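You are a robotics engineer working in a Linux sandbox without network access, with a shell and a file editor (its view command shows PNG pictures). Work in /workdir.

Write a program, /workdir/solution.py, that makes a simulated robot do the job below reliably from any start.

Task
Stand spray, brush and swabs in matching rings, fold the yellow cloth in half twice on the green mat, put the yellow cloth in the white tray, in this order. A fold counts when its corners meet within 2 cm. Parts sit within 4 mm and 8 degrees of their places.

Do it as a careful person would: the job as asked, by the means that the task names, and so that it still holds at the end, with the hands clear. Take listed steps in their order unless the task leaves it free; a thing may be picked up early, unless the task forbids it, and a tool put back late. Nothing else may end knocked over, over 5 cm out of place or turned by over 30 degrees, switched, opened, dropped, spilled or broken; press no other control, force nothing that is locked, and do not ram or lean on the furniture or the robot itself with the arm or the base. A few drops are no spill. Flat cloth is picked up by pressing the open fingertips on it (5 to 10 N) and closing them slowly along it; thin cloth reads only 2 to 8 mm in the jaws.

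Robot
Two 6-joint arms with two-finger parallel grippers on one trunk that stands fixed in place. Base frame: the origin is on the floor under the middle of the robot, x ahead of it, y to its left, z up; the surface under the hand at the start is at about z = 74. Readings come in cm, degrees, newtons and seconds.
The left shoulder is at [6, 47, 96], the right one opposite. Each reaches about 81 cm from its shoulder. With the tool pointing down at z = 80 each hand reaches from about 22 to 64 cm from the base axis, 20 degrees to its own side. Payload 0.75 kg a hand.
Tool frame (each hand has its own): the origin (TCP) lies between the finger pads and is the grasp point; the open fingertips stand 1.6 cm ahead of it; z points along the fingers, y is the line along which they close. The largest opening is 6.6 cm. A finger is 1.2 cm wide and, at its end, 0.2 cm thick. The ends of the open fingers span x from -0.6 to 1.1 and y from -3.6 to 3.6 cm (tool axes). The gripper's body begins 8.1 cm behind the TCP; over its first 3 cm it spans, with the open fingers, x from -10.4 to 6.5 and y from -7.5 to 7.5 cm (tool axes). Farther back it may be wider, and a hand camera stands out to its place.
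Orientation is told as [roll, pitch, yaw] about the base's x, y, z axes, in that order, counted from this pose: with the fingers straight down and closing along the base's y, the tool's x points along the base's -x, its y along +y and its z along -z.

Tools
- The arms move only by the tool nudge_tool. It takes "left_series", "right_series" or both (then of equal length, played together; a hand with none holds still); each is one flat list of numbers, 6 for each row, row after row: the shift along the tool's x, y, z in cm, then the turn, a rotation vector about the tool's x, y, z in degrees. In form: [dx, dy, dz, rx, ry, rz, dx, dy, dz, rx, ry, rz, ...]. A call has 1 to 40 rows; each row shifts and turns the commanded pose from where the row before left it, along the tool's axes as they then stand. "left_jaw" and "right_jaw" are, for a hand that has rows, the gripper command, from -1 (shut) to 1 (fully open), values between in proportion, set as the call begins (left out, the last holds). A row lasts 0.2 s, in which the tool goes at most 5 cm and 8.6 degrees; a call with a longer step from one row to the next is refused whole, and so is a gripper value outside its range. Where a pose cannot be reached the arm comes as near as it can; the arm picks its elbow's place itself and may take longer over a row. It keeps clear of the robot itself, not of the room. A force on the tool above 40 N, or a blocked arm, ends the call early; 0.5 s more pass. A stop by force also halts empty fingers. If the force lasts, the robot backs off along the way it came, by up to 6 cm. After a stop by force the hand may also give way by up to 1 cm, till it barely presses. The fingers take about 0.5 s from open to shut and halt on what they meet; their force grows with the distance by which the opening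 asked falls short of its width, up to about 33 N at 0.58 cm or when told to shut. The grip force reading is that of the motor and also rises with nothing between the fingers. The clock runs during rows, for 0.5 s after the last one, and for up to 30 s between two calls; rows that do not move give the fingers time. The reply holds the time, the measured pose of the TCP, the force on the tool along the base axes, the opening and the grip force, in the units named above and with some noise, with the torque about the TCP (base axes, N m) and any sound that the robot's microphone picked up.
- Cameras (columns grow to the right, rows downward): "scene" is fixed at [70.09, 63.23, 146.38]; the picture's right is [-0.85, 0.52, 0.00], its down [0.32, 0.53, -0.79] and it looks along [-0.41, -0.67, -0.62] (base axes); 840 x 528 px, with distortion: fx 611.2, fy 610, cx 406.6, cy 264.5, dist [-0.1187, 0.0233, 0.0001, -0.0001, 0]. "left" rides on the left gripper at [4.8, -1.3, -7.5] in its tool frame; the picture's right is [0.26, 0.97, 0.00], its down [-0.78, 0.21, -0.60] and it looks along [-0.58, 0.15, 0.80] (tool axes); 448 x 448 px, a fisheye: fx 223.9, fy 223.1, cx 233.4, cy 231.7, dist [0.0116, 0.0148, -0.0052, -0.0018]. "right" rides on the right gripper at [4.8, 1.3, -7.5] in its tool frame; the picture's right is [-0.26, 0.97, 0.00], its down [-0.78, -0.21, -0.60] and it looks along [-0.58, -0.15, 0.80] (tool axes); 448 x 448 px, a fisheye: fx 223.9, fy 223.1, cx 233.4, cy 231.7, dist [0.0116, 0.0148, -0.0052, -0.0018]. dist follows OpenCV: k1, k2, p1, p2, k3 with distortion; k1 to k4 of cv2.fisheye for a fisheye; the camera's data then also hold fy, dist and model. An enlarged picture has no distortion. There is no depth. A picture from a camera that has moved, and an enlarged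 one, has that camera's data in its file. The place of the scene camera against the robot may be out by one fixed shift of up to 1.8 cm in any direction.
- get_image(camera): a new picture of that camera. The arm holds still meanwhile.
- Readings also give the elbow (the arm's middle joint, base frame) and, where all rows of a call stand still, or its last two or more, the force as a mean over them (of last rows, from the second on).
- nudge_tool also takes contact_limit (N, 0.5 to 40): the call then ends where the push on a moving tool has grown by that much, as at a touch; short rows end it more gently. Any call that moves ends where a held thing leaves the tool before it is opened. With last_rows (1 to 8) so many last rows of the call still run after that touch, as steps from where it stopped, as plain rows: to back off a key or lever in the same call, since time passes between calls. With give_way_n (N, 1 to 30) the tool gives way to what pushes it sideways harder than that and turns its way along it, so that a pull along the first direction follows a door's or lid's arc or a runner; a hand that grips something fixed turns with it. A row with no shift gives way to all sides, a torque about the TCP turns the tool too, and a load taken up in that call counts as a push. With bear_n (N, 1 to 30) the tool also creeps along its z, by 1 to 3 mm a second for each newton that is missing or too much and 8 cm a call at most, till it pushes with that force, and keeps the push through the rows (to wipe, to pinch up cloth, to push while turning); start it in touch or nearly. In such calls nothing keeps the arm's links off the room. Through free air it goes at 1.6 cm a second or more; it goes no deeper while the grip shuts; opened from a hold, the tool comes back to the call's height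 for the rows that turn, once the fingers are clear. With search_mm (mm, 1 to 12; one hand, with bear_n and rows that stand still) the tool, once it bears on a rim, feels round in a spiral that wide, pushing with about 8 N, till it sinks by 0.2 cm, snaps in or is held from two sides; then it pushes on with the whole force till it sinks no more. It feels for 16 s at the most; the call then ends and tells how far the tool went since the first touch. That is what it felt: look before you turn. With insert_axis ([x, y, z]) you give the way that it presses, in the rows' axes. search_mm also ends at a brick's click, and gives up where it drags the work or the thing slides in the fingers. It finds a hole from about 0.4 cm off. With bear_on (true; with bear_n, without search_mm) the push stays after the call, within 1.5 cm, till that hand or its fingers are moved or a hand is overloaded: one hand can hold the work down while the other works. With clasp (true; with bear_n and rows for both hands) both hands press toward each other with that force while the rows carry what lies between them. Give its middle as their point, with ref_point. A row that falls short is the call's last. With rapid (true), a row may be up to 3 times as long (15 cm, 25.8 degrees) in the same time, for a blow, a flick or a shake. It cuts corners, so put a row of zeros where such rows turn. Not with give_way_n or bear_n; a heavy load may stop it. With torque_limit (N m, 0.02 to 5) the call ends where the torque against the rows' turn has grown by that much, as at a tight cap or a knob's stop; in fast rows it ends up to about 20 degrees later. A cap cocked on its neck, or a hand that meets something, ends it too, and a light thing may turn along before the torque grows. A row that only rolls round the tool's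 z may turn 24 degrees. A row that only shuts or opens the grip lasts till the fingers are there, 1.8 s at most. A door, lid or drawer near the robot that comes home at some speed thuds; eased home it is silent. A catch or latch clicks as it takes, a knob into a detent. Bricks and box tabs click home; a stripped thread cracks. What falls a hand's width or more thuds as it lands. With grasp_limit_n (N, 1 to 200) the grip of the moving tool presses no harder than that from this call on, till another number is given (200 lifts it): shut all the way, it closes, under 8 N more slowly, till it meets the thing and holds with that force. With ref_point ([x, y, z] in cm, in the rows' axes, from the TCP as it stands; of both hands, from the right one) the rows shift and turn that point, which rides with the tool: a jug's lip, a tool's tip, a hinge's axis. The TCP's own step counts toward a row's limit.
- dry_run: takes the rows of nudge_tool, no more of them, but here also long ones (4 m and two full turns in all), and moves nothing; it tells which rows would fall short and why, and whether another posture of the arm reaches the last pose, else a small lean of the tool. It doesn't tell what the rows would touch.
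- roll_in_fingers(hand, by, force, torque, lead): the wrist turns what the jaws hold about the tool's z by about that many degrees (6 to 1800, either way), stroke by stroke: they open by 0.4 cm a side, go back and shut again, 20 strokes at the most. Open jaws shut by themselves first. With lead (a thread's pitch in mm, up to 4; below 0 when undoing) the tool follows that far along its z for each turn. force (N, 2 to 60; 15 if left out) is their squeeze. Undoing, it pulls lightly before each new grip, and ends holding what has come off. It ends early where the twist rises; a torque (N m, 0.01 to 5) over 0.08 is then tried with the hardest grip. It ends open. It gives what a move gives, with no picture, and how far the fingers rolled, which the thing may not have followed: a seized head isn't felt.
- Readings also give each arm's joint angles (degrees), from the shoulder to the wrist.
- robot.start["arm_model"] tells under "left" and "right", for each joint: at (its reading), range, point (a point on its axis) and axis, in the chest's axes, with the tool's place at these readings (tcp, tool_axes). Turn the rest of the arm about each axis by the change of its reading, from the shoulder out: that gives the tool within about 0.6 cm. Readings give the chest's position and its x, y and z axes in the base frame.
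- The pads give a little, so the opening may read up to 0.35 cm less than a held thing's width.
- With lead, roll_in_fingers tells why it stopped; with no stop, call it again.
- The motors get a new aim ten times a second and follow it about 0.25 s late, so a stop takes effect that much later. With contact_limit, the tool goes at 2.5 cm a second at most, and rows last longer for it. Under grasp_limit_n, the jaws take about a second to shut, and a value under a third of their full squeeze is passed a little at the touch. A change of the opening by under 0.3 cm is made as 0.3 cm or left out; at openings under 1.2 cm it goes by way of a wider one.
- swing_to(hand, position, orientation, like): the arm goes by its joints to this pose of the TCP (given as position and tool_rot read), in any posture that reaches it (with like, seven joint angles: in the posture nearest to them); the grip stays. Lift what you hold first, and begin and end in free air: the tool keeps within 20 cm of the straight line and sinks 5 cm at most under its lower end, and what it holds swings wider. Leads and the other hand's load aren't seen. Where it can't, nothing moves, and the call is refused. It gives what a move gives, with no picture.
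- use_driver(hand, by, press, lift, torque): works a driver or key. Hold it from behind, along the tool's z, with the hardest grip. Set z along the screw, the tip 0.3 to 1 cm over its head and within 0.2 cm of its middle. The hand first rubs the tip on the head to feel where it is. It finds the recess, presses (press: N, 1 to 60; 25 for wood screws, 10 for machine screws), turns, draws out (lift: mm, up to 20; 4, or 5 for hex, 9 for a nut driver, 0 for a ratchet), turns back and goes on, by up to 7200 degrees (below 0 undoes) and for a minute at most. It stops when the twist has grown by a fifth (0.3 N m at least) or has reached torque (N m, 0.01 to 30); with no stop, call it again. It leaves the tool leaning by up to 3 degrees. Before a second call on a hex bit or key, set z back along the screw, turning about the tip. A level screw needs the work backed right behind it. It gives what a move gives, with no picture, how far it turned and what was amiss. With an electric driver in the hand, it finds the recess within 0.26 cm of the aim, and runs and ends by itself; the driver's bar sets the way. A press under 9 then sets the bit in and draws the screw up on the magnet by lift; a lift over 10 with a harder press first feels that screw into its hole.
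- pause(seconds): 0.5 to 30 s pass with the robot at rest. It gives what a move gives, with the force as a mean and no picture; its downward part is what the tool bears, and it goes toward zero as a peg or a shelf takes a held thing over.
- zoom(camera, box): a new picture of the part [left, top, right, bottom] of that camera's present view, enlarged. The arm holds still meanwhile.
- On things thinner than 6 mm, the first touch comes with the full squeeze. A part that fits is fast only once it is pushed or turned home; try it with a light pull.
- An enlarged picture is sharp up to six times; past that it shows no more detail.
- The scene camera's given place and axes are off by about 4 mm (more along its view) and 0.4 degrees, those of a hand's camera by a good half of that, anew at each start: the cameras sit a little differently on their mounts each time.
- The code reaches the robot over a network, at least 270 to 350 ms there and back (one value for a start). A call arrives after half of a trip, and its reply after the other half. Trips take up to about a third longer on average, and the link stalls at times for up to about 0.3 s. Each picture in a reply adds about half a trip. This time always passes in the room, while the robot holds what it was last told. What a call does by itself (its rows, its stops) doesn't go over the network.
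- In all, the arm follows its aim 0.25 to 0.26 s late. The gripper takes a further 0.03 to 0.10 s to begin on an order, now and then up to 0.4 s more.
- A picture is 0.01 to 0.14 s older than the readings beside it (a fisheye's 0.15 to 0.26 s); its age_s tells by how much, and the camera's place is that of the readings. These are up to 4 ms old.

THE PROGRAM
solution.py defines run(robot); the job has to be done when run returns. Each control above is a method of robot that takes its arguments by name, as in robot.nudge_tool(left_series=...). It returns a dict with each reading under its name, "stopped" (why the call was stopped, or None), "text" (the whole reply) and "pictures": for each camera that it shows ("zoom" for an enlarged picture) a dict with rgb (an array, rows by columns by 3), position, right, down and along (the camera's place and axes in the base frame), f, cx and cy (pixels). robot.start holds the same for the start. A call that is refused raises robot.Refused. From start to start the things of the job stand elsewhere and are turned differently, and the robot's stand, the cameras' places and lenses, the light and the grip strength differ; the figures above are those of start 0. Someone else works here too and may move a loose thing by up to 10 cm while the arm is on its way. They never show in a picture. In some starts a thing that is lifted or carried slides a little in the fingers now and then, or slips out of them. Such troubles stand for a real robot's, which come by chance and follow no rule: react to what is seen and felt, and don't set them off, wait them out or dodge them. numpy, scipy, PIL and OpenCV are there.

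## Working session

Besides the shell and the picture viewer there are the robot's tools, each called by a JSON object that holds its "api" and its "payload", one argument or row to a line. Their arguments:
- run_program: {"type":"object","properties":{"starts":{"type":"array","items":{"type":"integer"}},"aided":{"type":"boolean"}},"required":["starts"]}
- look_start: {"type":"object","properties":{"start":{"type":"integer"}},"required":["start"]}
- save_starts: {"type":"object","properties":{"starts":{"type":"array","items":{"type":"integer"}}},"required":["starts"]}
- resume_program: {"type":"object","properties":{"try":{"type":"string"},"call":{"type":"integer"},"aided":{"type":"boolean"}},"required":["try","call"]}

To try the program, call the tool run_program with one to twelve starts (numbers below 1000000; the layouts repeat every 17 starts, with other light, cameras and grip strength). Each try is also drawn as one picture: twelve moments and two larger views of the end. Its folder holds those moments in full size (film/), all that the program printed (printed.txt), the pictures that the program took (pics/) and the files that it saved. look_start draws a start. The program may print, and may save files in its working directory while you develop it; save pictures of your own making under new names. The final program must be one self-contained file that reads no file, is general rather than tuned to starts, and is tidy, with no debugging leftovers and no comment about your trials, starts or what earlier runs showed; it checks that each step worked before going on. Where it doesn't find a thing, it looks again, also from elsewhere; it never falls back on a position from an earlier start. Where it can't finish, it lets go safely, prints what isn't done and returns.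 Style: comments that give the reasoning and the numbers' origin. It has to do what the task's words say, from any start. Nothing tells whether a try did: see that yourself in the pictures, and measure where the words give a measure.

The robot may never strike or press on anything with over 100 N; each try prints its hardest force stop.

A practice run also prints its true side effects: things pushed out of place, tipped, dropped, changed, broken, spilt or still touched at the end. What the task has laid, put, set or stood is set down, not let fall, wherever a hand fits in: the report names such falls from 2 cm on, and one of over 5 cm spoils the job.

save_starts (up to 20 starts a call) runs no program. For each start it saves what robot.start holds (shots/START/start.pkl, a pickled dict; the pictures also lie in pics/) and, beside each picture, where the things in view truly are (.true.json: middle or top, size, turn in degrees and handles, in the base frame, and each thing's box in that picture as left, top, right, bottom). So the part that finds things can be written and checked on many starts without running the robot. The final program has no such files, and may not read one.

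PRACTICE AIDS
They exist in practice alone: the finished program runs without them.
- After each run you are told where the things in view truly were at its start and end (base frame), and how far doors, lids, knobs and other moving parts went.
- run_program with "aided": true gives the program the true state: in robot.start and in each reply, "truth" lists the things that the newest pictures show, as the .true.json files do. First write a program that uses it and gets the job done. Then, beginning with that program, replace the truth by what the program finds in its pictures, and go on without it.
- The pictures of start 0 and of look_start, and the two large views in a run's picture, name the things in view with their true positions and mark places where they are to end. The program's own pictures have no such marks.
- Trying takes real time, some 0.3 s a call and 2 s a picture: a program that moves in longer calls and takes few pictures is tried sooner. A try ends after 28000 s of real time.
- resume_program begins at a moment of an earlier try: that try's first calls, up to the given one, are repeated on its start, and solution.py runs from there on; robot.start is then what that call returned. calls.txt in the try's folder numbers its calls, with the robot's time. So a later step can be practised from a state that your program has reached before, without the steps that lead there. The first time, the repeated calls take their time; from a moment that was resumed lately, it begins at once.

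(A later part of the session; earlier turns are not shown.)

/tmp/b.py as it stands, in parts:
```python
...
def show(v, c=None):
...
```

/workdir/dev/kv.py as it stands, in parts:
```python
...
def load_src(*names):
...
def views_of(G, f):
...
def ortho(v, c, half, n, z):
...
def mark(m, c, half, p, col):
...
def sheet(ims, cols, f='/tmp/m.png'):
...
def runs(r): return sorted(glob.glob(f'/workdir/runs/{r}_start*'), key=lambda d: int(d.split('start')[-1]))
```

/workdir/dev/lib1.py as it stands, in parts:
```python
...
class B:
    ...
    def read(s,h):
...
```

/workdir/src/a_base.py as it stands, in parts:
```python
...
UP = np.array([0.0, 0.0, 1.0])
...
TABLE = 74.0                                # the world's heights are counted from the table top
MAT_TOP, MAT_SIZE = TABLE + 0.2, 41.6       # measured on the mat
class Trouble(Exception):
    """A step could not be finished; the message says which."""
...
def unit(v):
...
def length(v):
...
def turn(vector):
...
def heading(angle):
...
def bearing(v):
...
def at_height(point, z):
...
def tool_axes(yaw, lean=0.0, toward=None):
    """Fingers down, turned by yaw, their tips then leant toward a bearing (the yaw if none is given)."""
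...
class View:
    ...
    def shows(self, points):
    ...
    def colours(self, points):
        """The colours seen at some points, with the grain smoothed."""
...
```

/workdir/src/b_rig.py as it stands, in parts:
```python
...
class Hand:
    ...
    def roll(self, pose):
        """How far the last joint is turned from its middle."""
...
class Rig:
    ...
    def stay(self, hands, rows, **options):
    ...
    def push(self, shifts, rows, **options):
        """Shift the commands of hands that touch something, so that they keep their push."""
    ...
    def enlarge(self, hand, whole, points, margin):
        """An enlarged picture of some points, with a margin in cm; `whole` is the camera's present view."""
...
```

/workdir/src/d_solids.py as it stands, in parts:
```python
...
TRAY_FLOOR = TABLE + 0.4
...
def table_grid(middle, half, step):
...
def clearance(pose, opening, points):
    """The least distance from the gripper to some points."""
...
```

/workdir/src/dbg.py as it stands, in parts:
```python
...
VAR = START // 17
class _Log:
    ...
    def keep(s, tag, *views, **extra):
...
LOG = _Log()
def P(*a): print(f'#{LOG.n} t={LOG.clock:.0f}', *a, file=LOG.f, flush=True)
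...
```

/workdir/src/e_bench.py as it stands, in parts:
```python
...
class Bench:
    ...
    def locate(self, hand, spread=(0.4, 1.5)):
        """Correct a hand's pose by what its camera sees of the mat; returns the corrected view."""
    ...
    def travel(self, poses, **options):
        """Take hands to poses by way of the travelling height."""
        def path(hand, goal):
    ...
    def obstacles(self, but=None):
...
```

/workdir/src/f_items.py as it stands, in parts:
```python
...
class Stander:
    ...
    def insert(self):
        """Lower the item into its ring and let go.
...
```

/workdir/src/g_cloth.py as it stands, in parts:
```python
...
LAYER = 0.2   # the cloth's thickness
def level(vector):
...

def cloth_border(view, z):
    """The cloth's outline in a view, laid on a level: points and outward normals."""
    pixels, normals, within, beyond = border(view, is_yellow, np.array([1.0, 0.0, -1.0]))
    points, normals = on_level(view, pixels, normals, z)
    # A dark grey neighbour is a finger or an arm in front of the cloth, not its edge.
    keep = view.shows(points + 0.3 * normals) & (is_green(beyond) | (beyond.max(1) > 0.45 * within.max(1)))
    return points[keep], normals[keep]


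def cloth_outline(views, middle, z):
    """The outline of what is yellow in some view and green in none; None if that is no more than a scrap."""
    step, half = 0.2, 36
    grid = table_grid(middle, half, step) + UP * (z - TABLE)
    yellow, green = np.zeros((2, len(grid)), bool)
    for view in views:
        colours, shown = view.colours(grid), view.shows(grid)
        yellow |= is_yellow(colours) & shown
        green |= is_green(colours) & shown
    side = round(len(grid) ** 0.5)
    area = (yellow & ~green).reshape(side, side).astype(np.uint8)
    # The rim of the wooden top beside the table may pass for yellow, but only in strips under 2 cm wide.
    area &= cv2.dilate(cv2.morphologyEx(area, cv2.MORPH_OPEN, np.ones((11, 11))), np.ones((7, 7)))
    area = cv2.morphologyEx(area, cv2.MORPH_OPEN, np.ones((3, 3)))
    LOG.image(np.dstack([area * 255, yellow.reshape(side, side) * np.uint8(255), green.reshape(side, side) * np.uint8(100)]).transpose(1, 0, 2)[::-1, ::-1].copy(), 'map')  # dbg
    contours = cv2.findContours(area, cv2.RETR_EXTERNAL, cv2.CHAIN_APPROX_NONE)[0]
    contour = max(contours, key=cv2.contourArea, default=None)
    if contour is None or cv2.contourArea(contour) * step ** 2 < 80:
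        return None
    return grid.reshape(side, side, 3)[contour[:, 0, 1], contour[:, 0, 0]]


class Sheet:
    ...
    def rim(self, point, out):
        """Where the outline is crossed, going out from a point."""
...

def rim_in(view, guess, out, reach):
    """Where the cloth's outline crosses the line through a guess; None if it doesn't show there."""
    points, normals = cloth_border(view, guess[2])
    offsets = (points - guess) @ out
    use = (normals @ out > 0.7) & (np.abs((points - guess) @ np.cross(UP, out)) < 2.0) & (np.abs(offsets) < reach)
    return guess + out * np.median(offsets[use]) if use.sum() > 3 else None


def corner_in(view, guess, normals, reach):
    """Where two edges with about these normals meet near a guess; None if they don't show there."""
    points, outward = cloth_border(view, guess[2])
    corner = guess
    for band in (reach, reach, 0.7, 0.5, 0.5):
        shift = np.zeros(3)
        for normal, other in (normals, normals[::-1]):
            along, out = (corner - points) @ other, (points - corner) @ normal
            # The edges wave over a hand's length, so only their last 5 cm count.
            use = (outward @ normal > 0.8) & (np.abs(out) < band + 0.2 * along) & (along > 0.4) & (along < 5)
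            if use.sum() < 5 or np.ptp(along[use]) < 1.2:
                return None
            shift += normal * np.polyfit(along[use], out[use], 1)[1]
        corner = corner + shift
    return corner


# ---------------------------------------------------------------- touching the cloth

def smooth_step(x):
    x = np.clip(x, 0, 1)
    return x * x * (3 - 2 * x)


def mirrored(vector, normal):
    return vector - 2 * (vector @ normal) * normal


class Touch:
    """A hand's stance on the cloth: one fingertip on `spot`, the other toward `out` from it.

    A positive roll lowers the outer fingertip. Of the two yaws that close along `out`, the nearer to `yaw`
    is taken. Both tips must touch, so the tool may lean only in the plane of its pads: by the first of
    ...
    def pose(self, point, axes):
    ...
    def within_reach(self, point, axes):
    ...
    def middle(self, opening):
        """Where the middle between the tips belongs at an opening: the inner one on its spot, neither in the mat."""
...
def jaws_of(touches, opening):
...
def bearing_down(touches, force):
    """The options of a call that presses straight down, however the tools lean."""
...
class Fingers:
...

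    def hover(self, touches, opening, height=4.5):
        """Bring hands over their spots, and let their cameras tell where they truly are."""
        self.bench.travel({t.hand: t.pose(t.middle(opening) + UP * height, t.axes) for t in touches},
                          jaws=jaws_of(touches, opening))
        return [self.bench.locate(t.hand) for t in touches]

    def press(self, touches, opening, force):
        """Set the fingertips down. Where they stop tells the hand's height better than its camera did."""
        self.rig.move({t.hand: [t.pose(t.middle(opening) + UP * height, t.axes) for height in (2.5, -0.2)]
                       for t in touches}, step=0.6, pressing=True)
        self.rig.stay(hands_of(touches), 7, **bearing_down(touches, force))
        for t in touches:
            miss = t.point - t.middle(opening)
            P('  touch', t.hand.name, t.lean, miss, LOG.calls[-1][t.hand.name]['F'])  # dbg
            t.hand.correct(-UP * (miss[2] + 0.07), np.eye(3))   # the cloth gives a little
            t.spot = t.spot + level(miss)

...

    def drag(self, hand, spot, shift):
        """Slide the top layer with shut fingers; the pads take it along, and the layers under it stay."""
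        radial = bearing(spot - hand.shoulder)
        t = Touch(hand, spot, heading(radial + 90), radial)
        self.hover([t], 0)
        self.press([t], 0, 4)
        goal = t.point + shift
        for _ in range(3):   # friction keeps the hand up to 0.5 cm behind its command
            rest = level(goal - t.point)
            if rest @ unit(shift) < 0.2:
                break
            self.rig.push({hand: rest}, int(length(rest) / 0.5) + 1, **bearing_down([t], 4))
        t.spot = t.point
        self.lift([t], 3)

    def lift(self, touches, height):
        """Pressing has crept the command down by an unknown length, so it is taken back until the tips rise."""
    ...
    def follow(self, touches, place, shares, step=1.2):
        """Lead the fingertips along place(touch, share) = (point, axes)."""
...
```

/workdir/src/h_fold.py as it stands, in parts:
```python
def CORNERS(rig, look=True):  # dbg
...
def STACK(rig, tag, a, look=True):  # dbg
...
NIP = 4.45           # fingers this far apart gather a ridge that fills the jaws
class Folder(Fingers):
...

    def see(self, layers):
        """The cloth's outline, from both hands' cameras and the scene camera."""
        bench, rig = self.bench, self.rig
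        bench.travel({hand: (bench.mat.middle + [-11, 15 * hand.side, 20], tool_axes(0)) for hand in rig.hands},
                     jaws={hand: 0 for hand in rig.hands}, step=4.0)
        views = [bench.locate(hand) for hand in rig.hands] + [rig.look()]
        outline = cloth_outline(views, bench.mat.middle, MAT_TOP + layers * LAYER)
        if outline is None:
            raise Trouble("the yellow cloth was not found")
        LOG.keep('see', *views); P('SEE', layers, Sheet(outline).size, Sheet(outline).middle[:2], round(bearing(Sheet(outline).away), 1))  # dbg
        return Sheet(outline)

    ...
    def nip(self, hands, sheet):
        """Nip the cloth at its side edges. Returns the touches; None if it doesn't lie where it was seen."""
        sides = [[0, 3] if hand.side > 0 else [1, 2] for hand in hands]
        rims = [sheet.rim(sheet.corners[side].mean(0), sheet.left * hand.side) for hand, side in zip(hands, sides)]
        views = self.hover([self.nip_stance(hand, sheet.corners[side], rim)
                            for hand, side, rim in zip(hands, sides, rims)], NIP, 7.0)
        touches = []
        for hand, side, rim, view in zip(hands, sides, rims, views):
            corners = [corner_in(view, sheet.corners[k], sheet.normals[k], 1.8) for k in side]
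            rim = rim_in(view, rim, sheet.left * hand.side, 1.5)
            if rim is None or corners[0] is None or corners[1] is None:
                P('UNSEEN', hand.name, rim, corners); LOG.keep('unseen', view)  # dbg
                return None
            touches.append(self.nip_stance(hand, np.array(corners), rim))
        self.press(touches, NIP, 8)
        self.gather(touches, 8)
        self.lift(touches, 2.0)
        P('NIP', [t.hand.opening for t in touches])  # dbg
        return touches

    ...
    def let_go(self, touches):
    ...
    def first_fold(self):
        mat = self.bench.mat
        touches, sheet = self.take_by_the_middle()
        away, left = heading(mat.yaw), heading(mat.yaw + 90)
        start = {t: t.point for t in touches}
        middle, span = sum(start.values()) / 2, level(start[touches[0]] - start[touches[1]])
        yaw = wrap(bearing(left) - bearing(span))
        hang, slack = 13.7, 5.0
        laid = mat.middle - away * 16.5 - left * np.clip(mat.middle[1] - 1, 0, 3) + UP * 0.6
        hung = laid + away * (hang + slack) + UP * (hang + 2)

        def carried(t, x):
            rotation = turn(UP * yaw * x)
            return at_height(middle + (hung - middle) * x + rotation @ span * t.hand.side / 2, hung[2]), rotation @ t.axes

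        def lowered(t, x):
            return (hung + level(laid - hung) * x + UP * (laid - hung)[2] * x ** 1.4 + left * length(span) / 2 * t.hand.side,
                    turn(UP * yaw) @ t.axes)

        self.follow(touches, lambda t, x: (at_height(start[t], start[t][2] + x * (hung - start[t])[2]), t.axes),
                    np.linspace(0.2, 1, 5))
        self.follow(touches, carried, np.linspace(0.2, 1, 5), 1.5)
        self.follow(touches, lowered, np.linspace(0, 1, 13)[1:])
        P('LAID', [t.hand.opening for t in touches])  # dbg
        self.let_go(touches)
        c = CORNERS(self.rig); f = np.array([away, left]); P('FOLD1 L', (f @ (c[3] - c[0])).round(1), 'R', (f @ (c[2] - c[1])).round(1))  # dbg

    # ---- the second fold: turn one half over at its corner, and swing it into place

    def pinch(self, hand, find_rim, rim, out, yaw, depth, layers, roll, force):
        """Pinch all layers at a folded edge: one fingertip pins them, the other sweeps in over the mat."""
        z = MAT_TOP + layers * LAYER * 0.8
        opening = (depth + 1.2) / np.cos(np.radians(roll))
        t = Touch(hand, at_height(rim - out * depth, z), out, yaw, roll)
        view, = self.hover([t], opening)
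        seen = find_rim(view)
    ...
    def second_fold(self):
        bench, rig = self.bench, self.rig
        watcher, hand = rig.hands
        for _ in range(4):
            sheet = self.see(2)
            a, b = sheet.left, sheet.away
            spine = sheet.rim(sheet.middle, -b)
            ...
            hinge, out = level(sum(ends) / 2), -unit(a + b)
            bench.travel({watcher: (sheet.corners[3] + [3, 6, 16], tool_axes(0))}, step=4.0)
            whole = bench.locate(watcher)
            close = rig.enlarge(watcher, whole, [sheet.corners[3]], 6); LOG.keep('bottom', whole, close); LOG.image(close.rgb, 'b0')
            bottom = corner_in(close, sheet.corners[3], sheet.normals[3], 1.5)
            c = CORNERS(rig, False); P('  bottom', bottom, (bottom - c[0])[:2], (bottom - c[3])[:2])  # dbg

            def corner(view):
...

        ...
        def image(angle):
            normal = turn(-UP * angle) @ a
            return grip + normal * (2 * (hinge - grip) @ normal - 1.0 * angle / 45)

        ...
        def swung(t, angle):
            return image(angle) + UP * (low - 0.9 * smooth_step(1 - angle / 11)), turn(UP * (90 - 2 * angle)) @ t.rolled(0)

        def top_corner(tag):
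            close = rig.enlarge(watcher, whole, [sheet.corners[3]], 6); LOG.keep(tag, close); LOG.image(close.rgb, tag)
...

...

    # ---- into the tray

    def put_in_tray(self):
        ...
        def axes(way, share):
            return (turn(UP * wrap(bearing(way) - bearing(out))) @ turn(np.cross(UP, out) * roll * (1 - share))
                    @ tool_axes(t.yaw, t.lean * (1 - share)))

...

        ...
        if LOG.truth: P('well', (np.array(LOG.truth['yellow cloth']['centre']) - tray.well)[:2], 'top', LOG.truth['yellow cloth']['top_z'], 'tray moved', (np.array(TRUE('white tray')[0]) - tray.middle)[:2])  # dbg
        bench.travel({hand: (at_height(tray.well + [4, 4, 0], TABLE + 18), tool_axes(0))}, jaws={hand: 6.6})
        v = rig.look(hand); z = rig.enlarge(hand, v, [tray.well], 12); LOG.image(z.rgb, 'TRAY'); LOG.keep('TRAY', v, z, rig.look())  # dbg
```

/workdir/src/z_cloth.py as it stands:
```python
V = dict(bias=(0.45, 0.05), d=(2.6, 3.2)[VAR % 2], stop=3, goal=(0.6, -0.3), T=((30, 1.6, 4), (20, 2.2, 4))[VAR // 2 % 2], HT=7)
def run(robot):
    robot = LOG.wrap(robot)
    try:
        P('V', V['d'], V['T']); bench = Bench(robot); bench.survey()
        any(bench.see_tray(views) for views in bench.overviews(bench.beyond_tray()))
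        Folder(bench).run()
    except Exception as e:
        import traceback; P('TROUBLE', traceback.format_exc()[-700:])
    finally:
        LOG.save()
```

```bash
cd /workdir; cat > /tmp/a.py <<'E'
import sys; sys.path.insert(0,'dev')
from kv import *
G=load_src('b_rig.py','c_mat.py','d_solids.py','e_bench.py','g_cloth.py'); exec(open('/tmp/top.py').read(),G); G['TH']=0.035
A=np.array([0,1.,0]);B=np.array([1.,0,0]); ims=[]
for r in runs('039'):
    fb=sorted(glob.glob(r+'/keep*bottom*'))
    if not fb: continue
    vs,d=views_of(G,fb[-1]); c=np.array(d['truth']['own_corners']); bot=G['corner_in'](vs[1],np.r_[c[0][:2],74.6],(B,A),1.5)
    off=bot-np.maximum(c[0],c[3])
    for tag in ('FOLD2',):
        vs,d=views_of(G,sorted(glob.glob(r+f'/keep*{tag}*'))[-1]); v=vs[-1]; dbg=[]
        ea=G['top_edge'](v,bot,A,B,dbg); eb=G['top_edge'](v,bot,B,A,dbg)
        cc=bot-[2,2,0]; m=ortho(v,cc,4.5,300,74.6)
        for p in np.array(d['truth']['own_corners']): mark(m,cc,4.5,p+off,(0,0,255))
        mark(m,cc,4.5,bot+A*ea+B*eb,(255,0,0)); ims.append(m)
sheet(ims,6)
E
python3 /tmp/a.py
```

```text
(no output)
```

View /tmp/m.png

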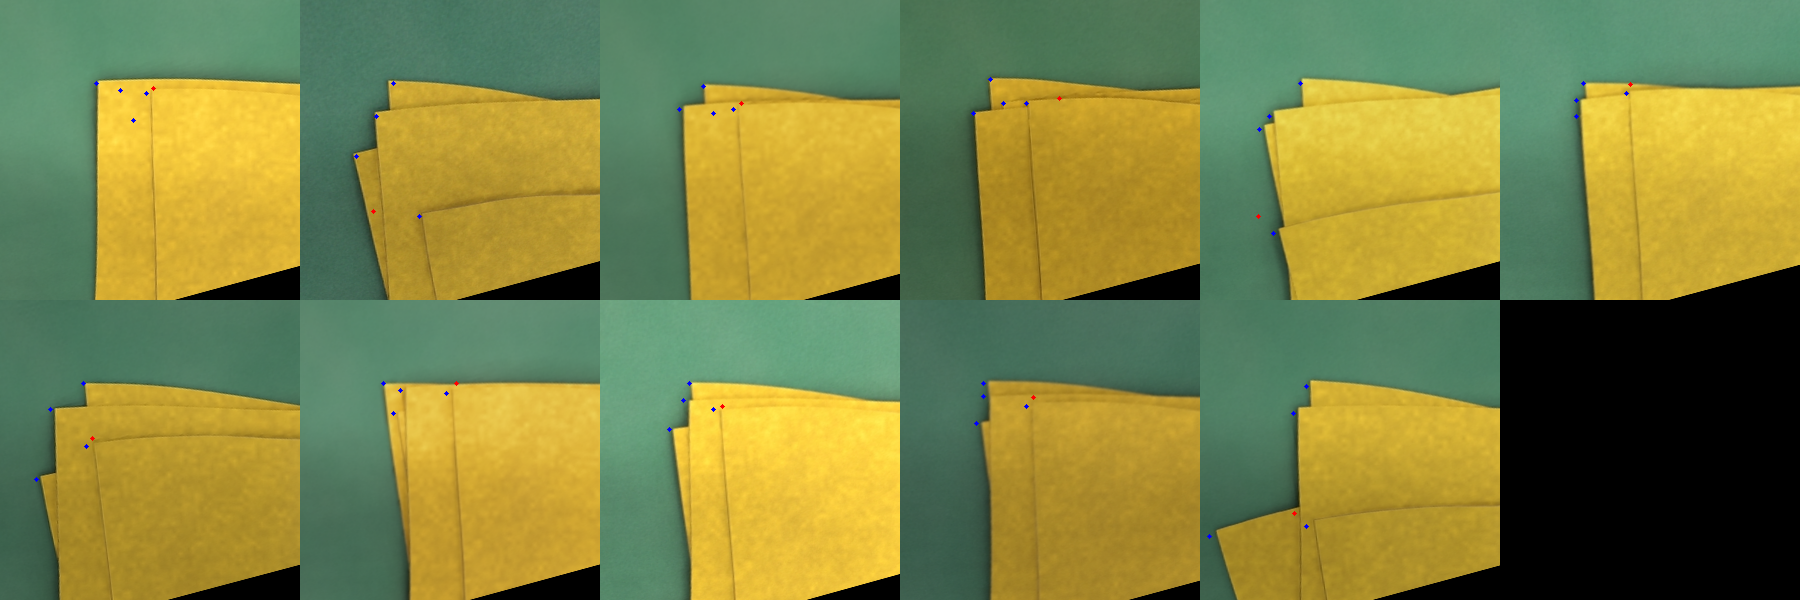

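```bash
cd /workdir; cat > /tmp/top.py <<'E'
def is_cloth(view, points):
    red, _, blue = np.moveaxis(view.colours(points), -1, 0)
    return (red - blue) / (red + blue + 20) > 0.12

def layer_corners(view, guess, a, b, reach=5.0):
    step = 0.05
    steps = np.arange(-reach - 2.5, reach, step)
    grid = guess + steps[:, None, None] * a + steps[:, None] * b
    light = np.log(view.colours(grid)[..., :2].sum(-1) + 20)
    cloth = is_cloth(view, grid) & view.shows(grid) & view.shows(grid + 0.5 * (a + b))

    def arms(light, cloth):
        before, earlier = np.roll(light, 4, 0), np.roll(light, 8, 0)
        fall = np.clip(before - light - np.maximum(earlier - before, 0), -0.03, CAP) * np.roll(cloth, 4, 0)
        marks = []
        for rise in range(-14, 15):
            kernel = cv2.line(np.zeros((31, 51), np.float32), (48, 15), (0, 15 + rise), 1)
            marks.append(cv2.filter2D(fall.astype(np.float32), -1, kernel / kernel.sum(), anchor=(50, 15)))
        return np.max(marks, 0)

    marks = np.minimum(arms(light, cloth), arms(light.T, cloth.T).T)
    count, labels = cv2.connectedComponents((marks > TH).astype(np.uint8))
    global MARKS; MARKS = marks
    corners = [np.average(grid[labels == k], 0, marks[labels == k] - TH) - 0.07 * (a + b) for k in range(1, count)]
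    return sorted(corners, key=lambda corner: corner @ (a + b)), [marks[labels == k].max() for k in range(1, count)]
E
cat > /tmp/a.py <<'E'
import sys,time; sys.path.insert(0,'dev')
from kv import *
G=load_src('b_rig.py','c_mat.py','d_solids.py','e_bench.py','g_cloth.py'); exec(open('/tmp/top.py').read(),G); G['TH']=0.028; G['CAP']=0.05
A=np.array([0,1.,0]);B=np.array([1.,0,0]); ims=[]
for r in runs('039'):
    fb=sorted(glob.glob(r+'/keep*bottom*'))
    if not fb: continue
    vs,d=views_of(G,fb[-1]); c=np.array(d['truth']['own_corners']); bot=G['corner_in'](vs[1],np.r_[c[0][:2],74.6],(B,A),1.5)
    off=bot-np.maximum(c[0],c[3])
    for tag in ('HELD','FOLD2',):
        vs,d=views_of(G,sorted(glob.glob(r+f'/keep*{tag}*'))[-1]); v=vs[-1]; t0=time.time()
        cs,ms=G['layer_corners'](v,bot,A,B); print(r[-8:],tag,np.round(ms,3),round(time.time()-t0,2))
        cc=bot-[1.5,1.5,0]; m=ortho(v,cc,5,300,74.6)
        for k,p in enumerate(cs): mark(m,cc,5,p,(255,0,0) if k==0 else (0,0,255))
        ims.append(m)
sheet(ims,6)
E
python3 /tmp/a.py
```

```text
9_start6 HELD [0.05 0.05 0.03 0.05] 0.26
9_start6 FOLD2 [0.05 0.05] 0.25
_start19 HELD [0.05 0.05 0.05] 0.25
_start19 FOLD2 [0.05 0.03 0.03 0.05 0.04 0.03] 0.25
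_start34 HELD [0.05 0.05 0.03 0.03 0.04] 0.26
_start34 FOLD2 [0.05 0.04 0.04 0.05] 0.25
_start55 HELD [0.05 0.04 0.04 0.05] 0.25
_start55 FOLD2 [0.05 0.04 0.03 0.03 0.03 0.04 0.03] 0.25
_start73 HELD [0.05 0.04 0.04] 0.25
_start73 FOLD2 [0.05 0.05 0.03 0.03] 0.25
_start94 HELD [0.05 0.05 0.04 0.05] 0.26
_start94 FOLD2 [0.05 0.05 0.05] 0.26
start114 HELD [0.04 0.04 0.04 0.03 0.05 0.05] 0.26
start114 FOLD2 [0.03 0.05 0.03 0.04 0.03 0.04] 0.27
start132 HELD [0.05 0.05 0.04 0.05] 0.26
start132 FOLD2 [0.05 0.05 0.05] 0.26
start151 HELD [0.05 0.05 0.04 0.05] 0.26
start151 FOLD2 [0.04 0.04 0.05 0.03 0.03] 0.26
start178 HELD [0.05 0.05 0.03 0.04 0.05] 0.26
start178 FOLD2 [0.05 0.04 0.04 0.04 0.05 0.03] 0.26
start198 HELD [0.03 0.05 0.04 0.03 0.03] 0.26
start198 FOLD2 [0.05 0.04 0.04 0.04 0.05] 0.26
```

View /tmp/m.png

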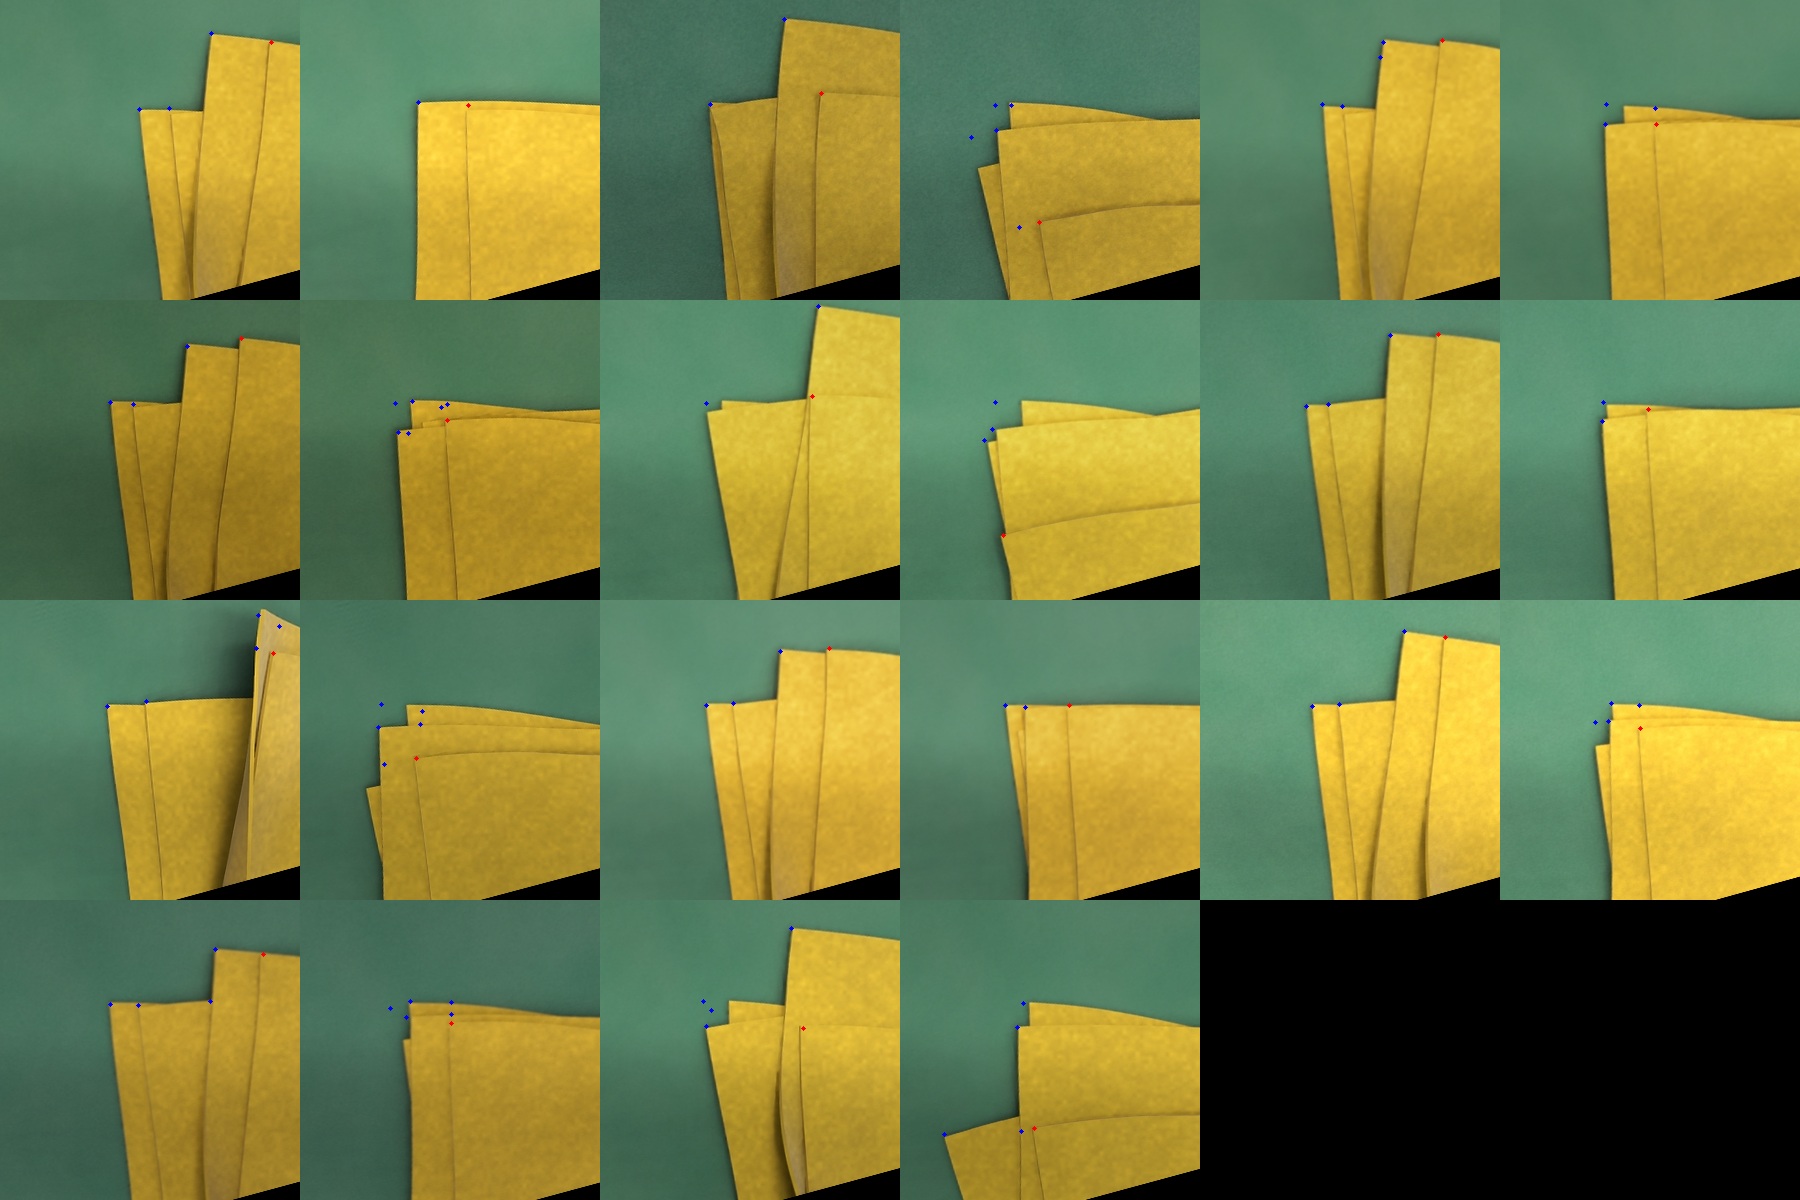

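```bash
cd /workdir; cat > /tmp/a.py <<'E'
import sys,time,json; sys.path.insert(0,'dev')
from kv import *
from PIL import Image
ims=[]
for s in (114,198,151,55):
    r=f'runs/039_start{s}'; L=open(r+'/out.txt').read().split('\n')
    for tag in ('HELD','STEER','FOLD2'):
        n=int([l for l in L if ' '+tag+' ' in l][0].split()[0][1:])
        f=sorted(glob.glob(r+'/pics/*scene.png'),key=lambda f:abs(int(os.path.basename(f)[:3])-n))[0]
        m=np.array(Image.open(f))[:,:,:3]; y=(m[...,0].astype(int)-m[...,2]>90)&(m[...,1]>m[...,0]*0.75); ys,xs=np.nonzero(cv2.morphologyEx(y.astype(np.uint8),cv2.MORPH_OPEN,np.ones((7,7))))
        cx,cy=int(np.median(xs))+25,int(np.median(ys))-15
        ims.append(cv2.resize(m[cy-70:cy+70,cx-80:cx+80],None,fx=2.6,fy=2.6,interpolation=cv2.INTER_CUBIC))
sheet(ims,3)
E
python3 /tmp/a.py
```

```text
(no output)
```

View /tmp/m.png

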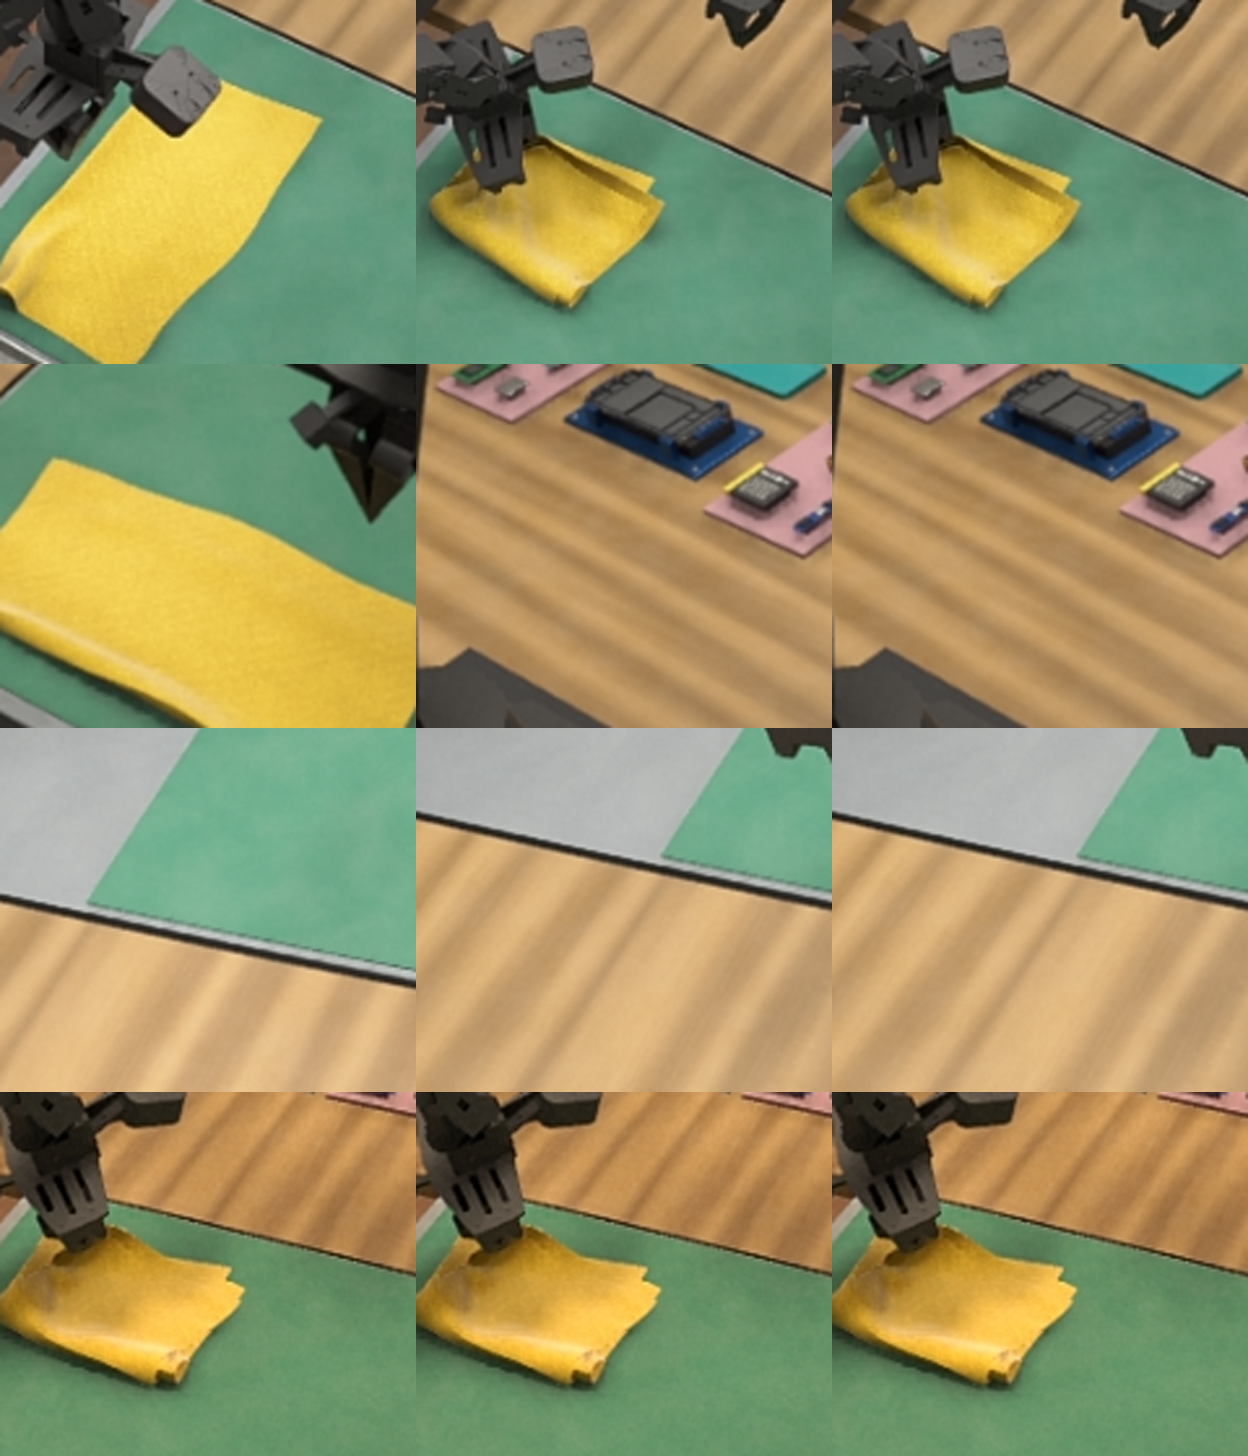

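```bash
cd /workdir/src; python3 - <<'E'
s=open('g_cloth.py').read()
a=s.index('def cloth_border'); b=s.index('def cloth_outline')
s=s[:a]+'''def is_cloth(view, points):
    """Red against blue tells the cloth (0.28 and more) from mat and tray (under 0.05), also in the shade."""
    red, _, blue = np.moveaxis(view.colours(points), -1, 0)
    return (red - blue) / (red + blue + 20) > 0.13


'''+s[b:]
a=s.index('def rim_in'); b=s.index('# ---------------------------------------------------------------- touching')
s=s[:a]+'''def rim_in(view, guess, out, reach):
    """Where the cloth's outline crosses the line through a guess; None if it doesn't show there."""
    steps = np.arange(-reach, reach, 0.05)
    lines = guess + np.linspace(-1.5, 1.5, 13)[:, None, None] * np.cross(UP, out) + steps[:, None] * out
    ends = np.argmin(is_cloth(view, lines), 1)
    seen = (ends > 0) & view.shows(lines[np.arange(len(ends)), ends] + 0.2 * out)
    return guess + out * np.median(steps[ends[seen]]) if seen.sum() > 2 else None


def outermost(view, guess, out, reach):
    """The point of the cloth near a guess that lies farthest in a direction; None if its end doesn't show."""
    points = at_height(guess, 0) + level(table_grid(np.zeros(3), reach, 0.05).T).T
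    points = table_grid(guess, reach, 0.05) + UP * (guess[2] - TABLE)
    side = round(len(points) ** 0.5)
    cloth = cv2.morphologyEx(is_cloth(view, points).reshape(side, side).astype(np.uint8), cv2.MORPH_OPEN, np.ones((4, 4)))
    points = points[cloth.ravel() > 0]
    if not len(points):
        return None
    point = points[np.argmax(points @ out)]
    return point if np.abs(point - guess).max() < reach - 0.15 and view.shows(point + 0.2 * unit(out)) else None


def top_corner(view, guess, a, b):
    """The corner of the top layer, where edges that face a and b meet within 5 cm of a guess; or None.

    An edge on the layer under it shows as a thin shadow, 5 % darker or more; the nap varies by 2 %.
    The top layer hides all that lies within its corner, so of all corners it is the innermost.
    """
    steps = np.arange(-7.5, 5, 0.05)
    grid = guess + steps[:, None, None] * a + steps[:, None] * b
    light = np.log(view.colours(grid)[..., :2].sum(-1) + 20)
    cloth = is_cloth(view, grid) & view.shows(grid) & view.shows(grid + 0.5 * (a + b))

    def arms(light, cloth):
        """How well an edge runs for 2.5 cm up to each point, at a slant of up to 16 degrees."""
        before, earlier = np.roll(light, 4, 0), np.roll(light, 8, 0)
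        fall = np.clip(before - light - np.maximum(earlier - before, 0), -0.03, 0.05) * np.roll(cloth, 4, 0)
        lines = [cv2.line(np.zeros((31, 51), np.float32), (48, 15), (0, 15 + rise), 1) for rise in range(-14, 15)]
        return np.max([cv2.filter2D(fall.astype(np.float32), -1, line / line.sum(), anchor=(50, 15)) for line in lines], 0)

    marks = np.minimum(arms(light, cloth), arms(light.T, cloth.T).T) - 0.028
    marks[:50] = marks[:, :50] = 0
    count, labels = cv2.connectedComponents((marks > 0).astype(np.uint8))
    corners = [np.average(grid[labels == k], 0, marks[labels == k]) for k in range(1, count)]
    return min(corners, key=lambda corner: corner @ (a + b), default=None)


'''+s[b:]
s=s.replace("    points = at_height(guess, 0) + level(table_grid(np.zeros(3), reach, 0.05).T).T\n","")
s=s.replace('''    def drag(self, hand, spot, shift):
        """Slide the top layer with shut fingers; the pads take it along, and the layers under it stay."""
        radial = bearing(spot - hand.shoulder)
        t = Touch(hand, spot, heading(radial + 90), radial)
''','''    def drag(self, hand, spot, shift):
        """Slide the top layer with shut fingers; the pads take it along, and the layers under it stay."""
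        radial = bearing(spot - hand.shoulder)
        for lean in range(0, 41, 5):
            t = Touch(hand, spot, heading(radial + 90), radial, leans=range(lean, 45, 2))
            if min(clearance(t.pose(point, t.axes), 0, self.bench.obstacles()) for point in (spot, spot + shift)) > 2:
                break
''')
s=s.replace('''    def hover(self, touches, opening, height=4.5):
        """Bring hands over their spots, and let their cameras tell where they truly are."""
        self.bench.travel({t.hand: t.pose(t.middle(opening) + UP * height, t.axes) for t in touches},
                          jaws=jaws_of(touches, opening))''','''    def hover(self, touches, opening, height=4.5, shut=False):
        """Bring hands over their spots, and let their cameras tell where they truly are."""
        self.bench.travel({t.hand: t.pose(t.middle(opening) + UP * height, t.axes) for t in touches},
                          jaws=jaws_of(touches, 0 if shut else opening))''')
s=s.replace('''                       for t in touches}, step=0.6, pressing=True)''','''                       for t in touches}, step=0.6, pressing=True, jaws=jaws_of(touches, opening))''')
open('g_cloth.py','w').write(s)
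E
cd /workdir; cat > /tmp/a.py <<'E'
import sys,time; sys.path.insert(0,'dev')
from kv import *
G=load_src('b_rig.py','c_mat.py','d_solids.py','e_bench.py','g_cloth.py'); unit=G['unit']; UP=G['UP']
for r in runs('038')+runs('037'):
    o=[]
    for h,ks in (('left',(0,3)),('right',(1,2))):
        vs,d=views_of(G,sorted(glob.glob(r+f'/keep*hover1_{h}*'))[0]); c=np.array(d['truth']['own_corners']); m=c.mean(0); al=unit(c[ks[1]]-c[ks[0]])
        cs=[G['outermost'](vs[0],np.r_[c[k][:2],74.4],unit(c[k]-m),2.0) for k in ks]
        o.append([None if x is None else round(float((x-c[k])@al),2) for x,k in zip(cs,ks)])
        mid=c[list(ks)].mean(0); rim=G['rim_in'](vs[0],np.r_[mid[:2],74.4],unit(mid-m),1.5); o.append(None if rim is None else round(float((rim-mid)[1]),2))
    print(r[-8:],o)
E
python3 /tmp/a.py
```

```text
8_start2 [[0.13, -0.12], -0.64, [0.16, -0.03], -0.64]
_start18 [[0.2, 0.06], -0.6, [0.19, -0.15], -0.7]
_start37 [[None, -0.44], -0.99, [0.23, 0.01], -0.95]
_start55 [[0.53, None], -0.9, [0.0, 0.19], -0.9]
_start74 [[0.16, -0.13], -0.25, [-0.11, 0.27], -0.25]
_start92 [[0.35, 0.06], -0.7, [0.2, -0.0], -0.65]
start110 [[0.25, -0.02], -0.55, [-0.08, -0.34], -0.6]
start124 [[0.01, -0.24], -0.69, [0.12, -0.14], -0.69]
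start145 [[None, None], -0.7, [-0.19, -0.39], -0.75]
start163 [[0.12, -0.13], -1.05, [0.49, -0.01], -1.0]
start181 [[None, -0.2], -0.54, [0.32, 0.15], -0.54]
start199 [[0.0, -0.31], -0.44, [0.23, -0.22], -0.54]
7_start0 [[-0.39, -0.77], -0.8, [-0.0, -0.28], -0.75]
_start18 [[0.2, 0.06], -0.6, [0.19, -0.15], -0.7]
_start36 [[0.45, 0.07], -0.5, [0.05, 0.06], -0.6]
_start54 [[None, -0.18], -0.7, [0.21, -0.13], -0.7]
_start72 [[0.38, None], -0.65, [0.51, 0.32], -0.55]
_start91 [[0.01, -0.27], -0.45, [-0.11, -0.49], -0.55]
```

```bash
cd /workdir/src; python3 - <<'E'
s=open('h_fold.py').read()
def rep(a,b,n=1):
    global s
    assert s.count(a)>=1,a
    s=s.replace(a,b)
rep('''    def see(self, layers):
        """The cloth's outline, from both hands' cameras and the scene camera."""
        bench, rig = self.bench, self.rig
        bench.travel({hand: (bench.mat.middle + [-11, 15 * hand.side, 20], tool_axes(0)) for hand in rig.hands},
                     jaws={hand: 0 for hand in rig.hands}, step=4.0)
        views = [''','''    def see(self, layers):
        """The cloth's outline, from both hands' cameras and the scene camera."""
        bench, rig = self.bench, self.rig
        bench.travel({hand: (bench.mat.middle + [-5 if layers > 1 else -11, 15 * hand.side, 20], tool_axes(0))
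                      for hand in rig.hands}, jaws={hand: 0 for hand in rig.hands}, step=4.0)
        self.views = views = [''')
rep('''for hand, side, rim in zip(hands, sides, rims)], NIP, 7.0)''','''for hand, side, rim in zip(hands, sides, rims)], NIP, 7.0, shut=True)''')
rep('''[corner_in(view, sheet.corners[k], sheet.normals[k], 1.8) for k in side]''','''[outermost(view, sheet.corners[k], sum(sheet.normals[k]), 2.0) for k in side]
            LOG.keep('hover1_' + hand.name, view)  # dbg''')
rep('''        return (hung + level(laid - hung) * x + UP * (laid - hung)[2] * x ** 1.4 + left * length(span) / 2 * t.hand.side,
                    turn(UP * yaw) @ t.axes)''','''        return (hung + level(laid - hung) * x + UP * (laid - hung)[2] * x ** 1.4 + left * length(span) / 2 * t.hand.side,
                    turn(-left * (20 * x if V['ridge'] == 'roll' else 0)) @ turn(UP * yaw) @ t.axes)''')
a=s.index("        c = CORNERS(self.rig); f = np.array([away, left])"); b=s.index("    # ---- the second fold")
s=s[:a]+'''
    def lips_apart(self, sheet, hand, view):
        """How far the top layer's corner lies beyond the bottom one's at this hand's end, and where it lies."""
        k = 3 if hand.side > 0 else 2
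        away, out = sheet.normals[k]
        close = self.rig.enlarge(hand, view, [sheet.corners[k] - away - out], 6); LOG.keep('lips_' + hand.name, view, close, guess=sheet.corners[k])
        top = top_corner(close, sheet.corners[k], out, away)
        spine = rim_in(view, sheet.rim(sheet.corners[k] - out * 4 - away * 8, -away), -away, 1.5)
        c = CORNERS(self.rig, False); P('  lips', hand.name, 'true', (np.array([away, sheet.left]) @ (c[k] - c[3 - k])).round(1), 'w', None if top is None or spine is None else round((top - spine) @ away, 2), 'in', None if top is None else round((top - sheet.corners[k]) @ away, 1))  # dbg
        return (0.0, sheet.corners[k]) if top is None or spine is None else (2 * ((top - spine) @ away - 16.0), top)

    def square_up(self):
        for _ in range(4):
            sheet = self.see(2)
            ends = [(*self.lips_apart(sheet, hand, view), hand) for hand, view in zip(self.rig.hands, self.views)]
            apart, top, hand = max(ends, key=lambda end: abs(end[0]))
            if abs(apart) < 1.4:
                return sheet
            spot = top - sheet.left * hand.side * 3 - sheet.away * (2.5 if apart < 0 else 11.0)
            P('DRAG1', hand.name, round(apart, 1))  # dbg
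            self.drag(hand, at_height(spot, MAT_TOP + 2 * LAYER), -sheet.away * apart)
        raise Trouble("the corners of the first fold don't meet")

'''+s[b:]
rep('''            sheet = self.see(2)
            a, b = sheet.left, sheet.away''','''            sheet = self.square_up()
            a, b = sheet.left, sheet.away''')
rep('''            bench.travel({watcher: (sheet.corners[3] + [3, 6, 16], tool_axes(0))}, step=4.0)''','''            if V['ridge'] == 'iron':
                t = Touch(watcher, at_height(ends[0] - a * 1.5 + b * 4.0, MAT_TOP + 0.4), a, 0); self.hover([t], 2.0); self.press([t], 2.0, 3)
                rig.push({watcher: -b * 5.0}, 8, **bearing_down([t], 3)); t.spot = t.point; self.lift([t], 3)
            bench.travel({watcher: (sheet.corners[3] + [5, 6, 16], tool_axes(0))}, step=4.0, jaws={watcher: 0})''')
rep('''bottom = corner_in(close, sheet.corners[3], sheet.normals[3], 1.5)''','''bottom = outermost(close, sheet.corners[3], a + b, 2.0)''')
rep('''return grip + normal * (2 * (hinge - grip) @ normal - 1.0 * angle / 45)''','''return grip + normal * (2 * (hinge - grip) @ normal + V['pull'] - (1.0 + V['pull']) * angle / 45)''')
rep('''UP * (low - 0.9 * smooth_step(1 - angle / 11))''','''UP * (low + V['rise'] * smooth_step((20 - angle) / 14))''')
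a=s.index("        def top_corner(tag)"); b=s.index("    # ---- into the tray")
s=s[:a]+'''        frame = np.array([a, b]).T
        def look(tag):
            close = rig.enlarge(watcher, whole, [sheet.corners[3]], 6.5); LOG.keep(tag, close, bottom=bottom); LOG.image(close.rgb, tag)
            top = top_corner(close, bottom - a, a, b); outer = outermost(close, bottom - a * 2 + b * 2.5, a * 0.5 + b, 4.0)
            STACK(rig, tag, a)  # dbg
            P('  top', *[None if x is None else ((x - bottom) @ frame).round(1) for x in (top, outer)], hand.opening)  # dbg
            return top, outer

        self.follow([t], over, np.linspace(0.05, 1, 20))
        self.follow([t], swung, np.linspace(43, V['stop'], 20))
        axes, z = swung(t, V['stop'])[1], swung(t, V['stop'])[0][2]
        for k in range(3):
            top, outer = look('HELD' if k == 0 else 'STEER')
            if top is None:
                break
            ea, eb = (top - bottom) @ frame - V['goal']
            if np.hypot(ea, eb) < 0.4 or k == 2:
                break
            move = (-b * eb - a * (ea + eb)) * (0.85 if k == 0 else 1); p = t.point; axes = turn(-UP * np.degrees(eb / 16)) @ axes
            rig.move({hand: [t.within_reach(at_height(t.point + move, z), axes)]}, step=0.5, hold=1)
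            P('  steer', np.round([move @ a, move @ b, (t.point - p) @ a, (t.point - p) @ b], 1))  # dbg
        rig.move({hand: [t.within_reach(at_height(t.point, MAT_TOP + 1.8), axes)]}, step=0.5)
        self.let_go([t])
        look('FOLD2')

'''+s[b:]
rep('''turn(np.cross(UP, out) * roll * (1 - share))''','''turn(np.cross(UP, out) * (roll * (1 - share) + V['LR'] * share))''')
a=s.index("        bench.travel({hand: (at_height(tray.well + [4, 4, 0]")
s=s[:a]+'''        a, b = -onward, heading(tray.yaw)
        guess = at_height(tray.well + (a + b) * 8, TRAY_FLOOR + 0.5)
        for k in range(3):
            bench.travel({hand: hand.within_reach((at_height(guess + b * 4 + a * 3, TABLE + 16.5), tool_axes(0)))}, jaws={hand: 0})
            v = bench.locate(hand); z = rig.enlarge(hand, v, [guess - a - b], 6); LOG.image(z.rgb, 'TRAY'); LOG.keep('TRAY', v, z, guess=guess)
            top = top_corner(z, guess, a, b)
            rims = [None if top is None else rim_in(z, top - other * 1.5 + out * 1.5, out, 2.5) for out, other in ((a, b), (b, a))]
            gaps = [0 if rim is None else (rim - top) @ out for rim, out in zip(rims, (a, b))]
            P('  gaps', top is not None, np.round(gaps, 1))  # dbg
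            if gaps[0] < 1.2 or k == 2:
                break
            self.drag(hand, at_height(top - a * 4.5 - b * 3.5, TRAY_FLOOR + 0.7), a * (gaps[0] + 0.3))
            STACK(rig, 'STROKED', a)  # dbg


'''
open('h_fold.py','w').write(s)
s=open('z_cloth.py').read()
s='''V = dict(bias=((0.25, 0.45), (0.25, -0.4), (0.25, 0.45), (0.25, 1.5), (0.25, 0.45), (-0.7, 0.45))[VAR % 6], d=2.9, stop=3, goal=(-0.3, -0.1), T=((30, 1.6, 4), (40, 1.3, 4))[VAR // 2 % 2], HT=7, LR=(0, -12)[VAR // 4 % 2],
         pull=0.8, rise=(0, 1.0)[VAR // 6 % 2], ridge=('none', 'iron', 'roll')[VAR % 3])
'''+s[s.index('def run'):].replace("V['d'], V['T']","*[V[k] for k in ('bias', 'rise', 'ridge', 'T', 'LR')]")
open('z_cloth.py','w').write(s)
E
./mk.sh b_rig.py c_mat.py d_solids.py e_bench.py f_items.py g_cloth.py h_fold.py z_cloth.py; python3 -c "print([17*v+l for v,l in zip(range(12),[1,3,5,7,12,10,14,2,16,11,6,15])])"
```

```text
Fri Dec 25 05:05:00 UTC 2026
[1, 20, 39, 58, 80, 95, 116, 121, 152, 164, 176, 202]
```

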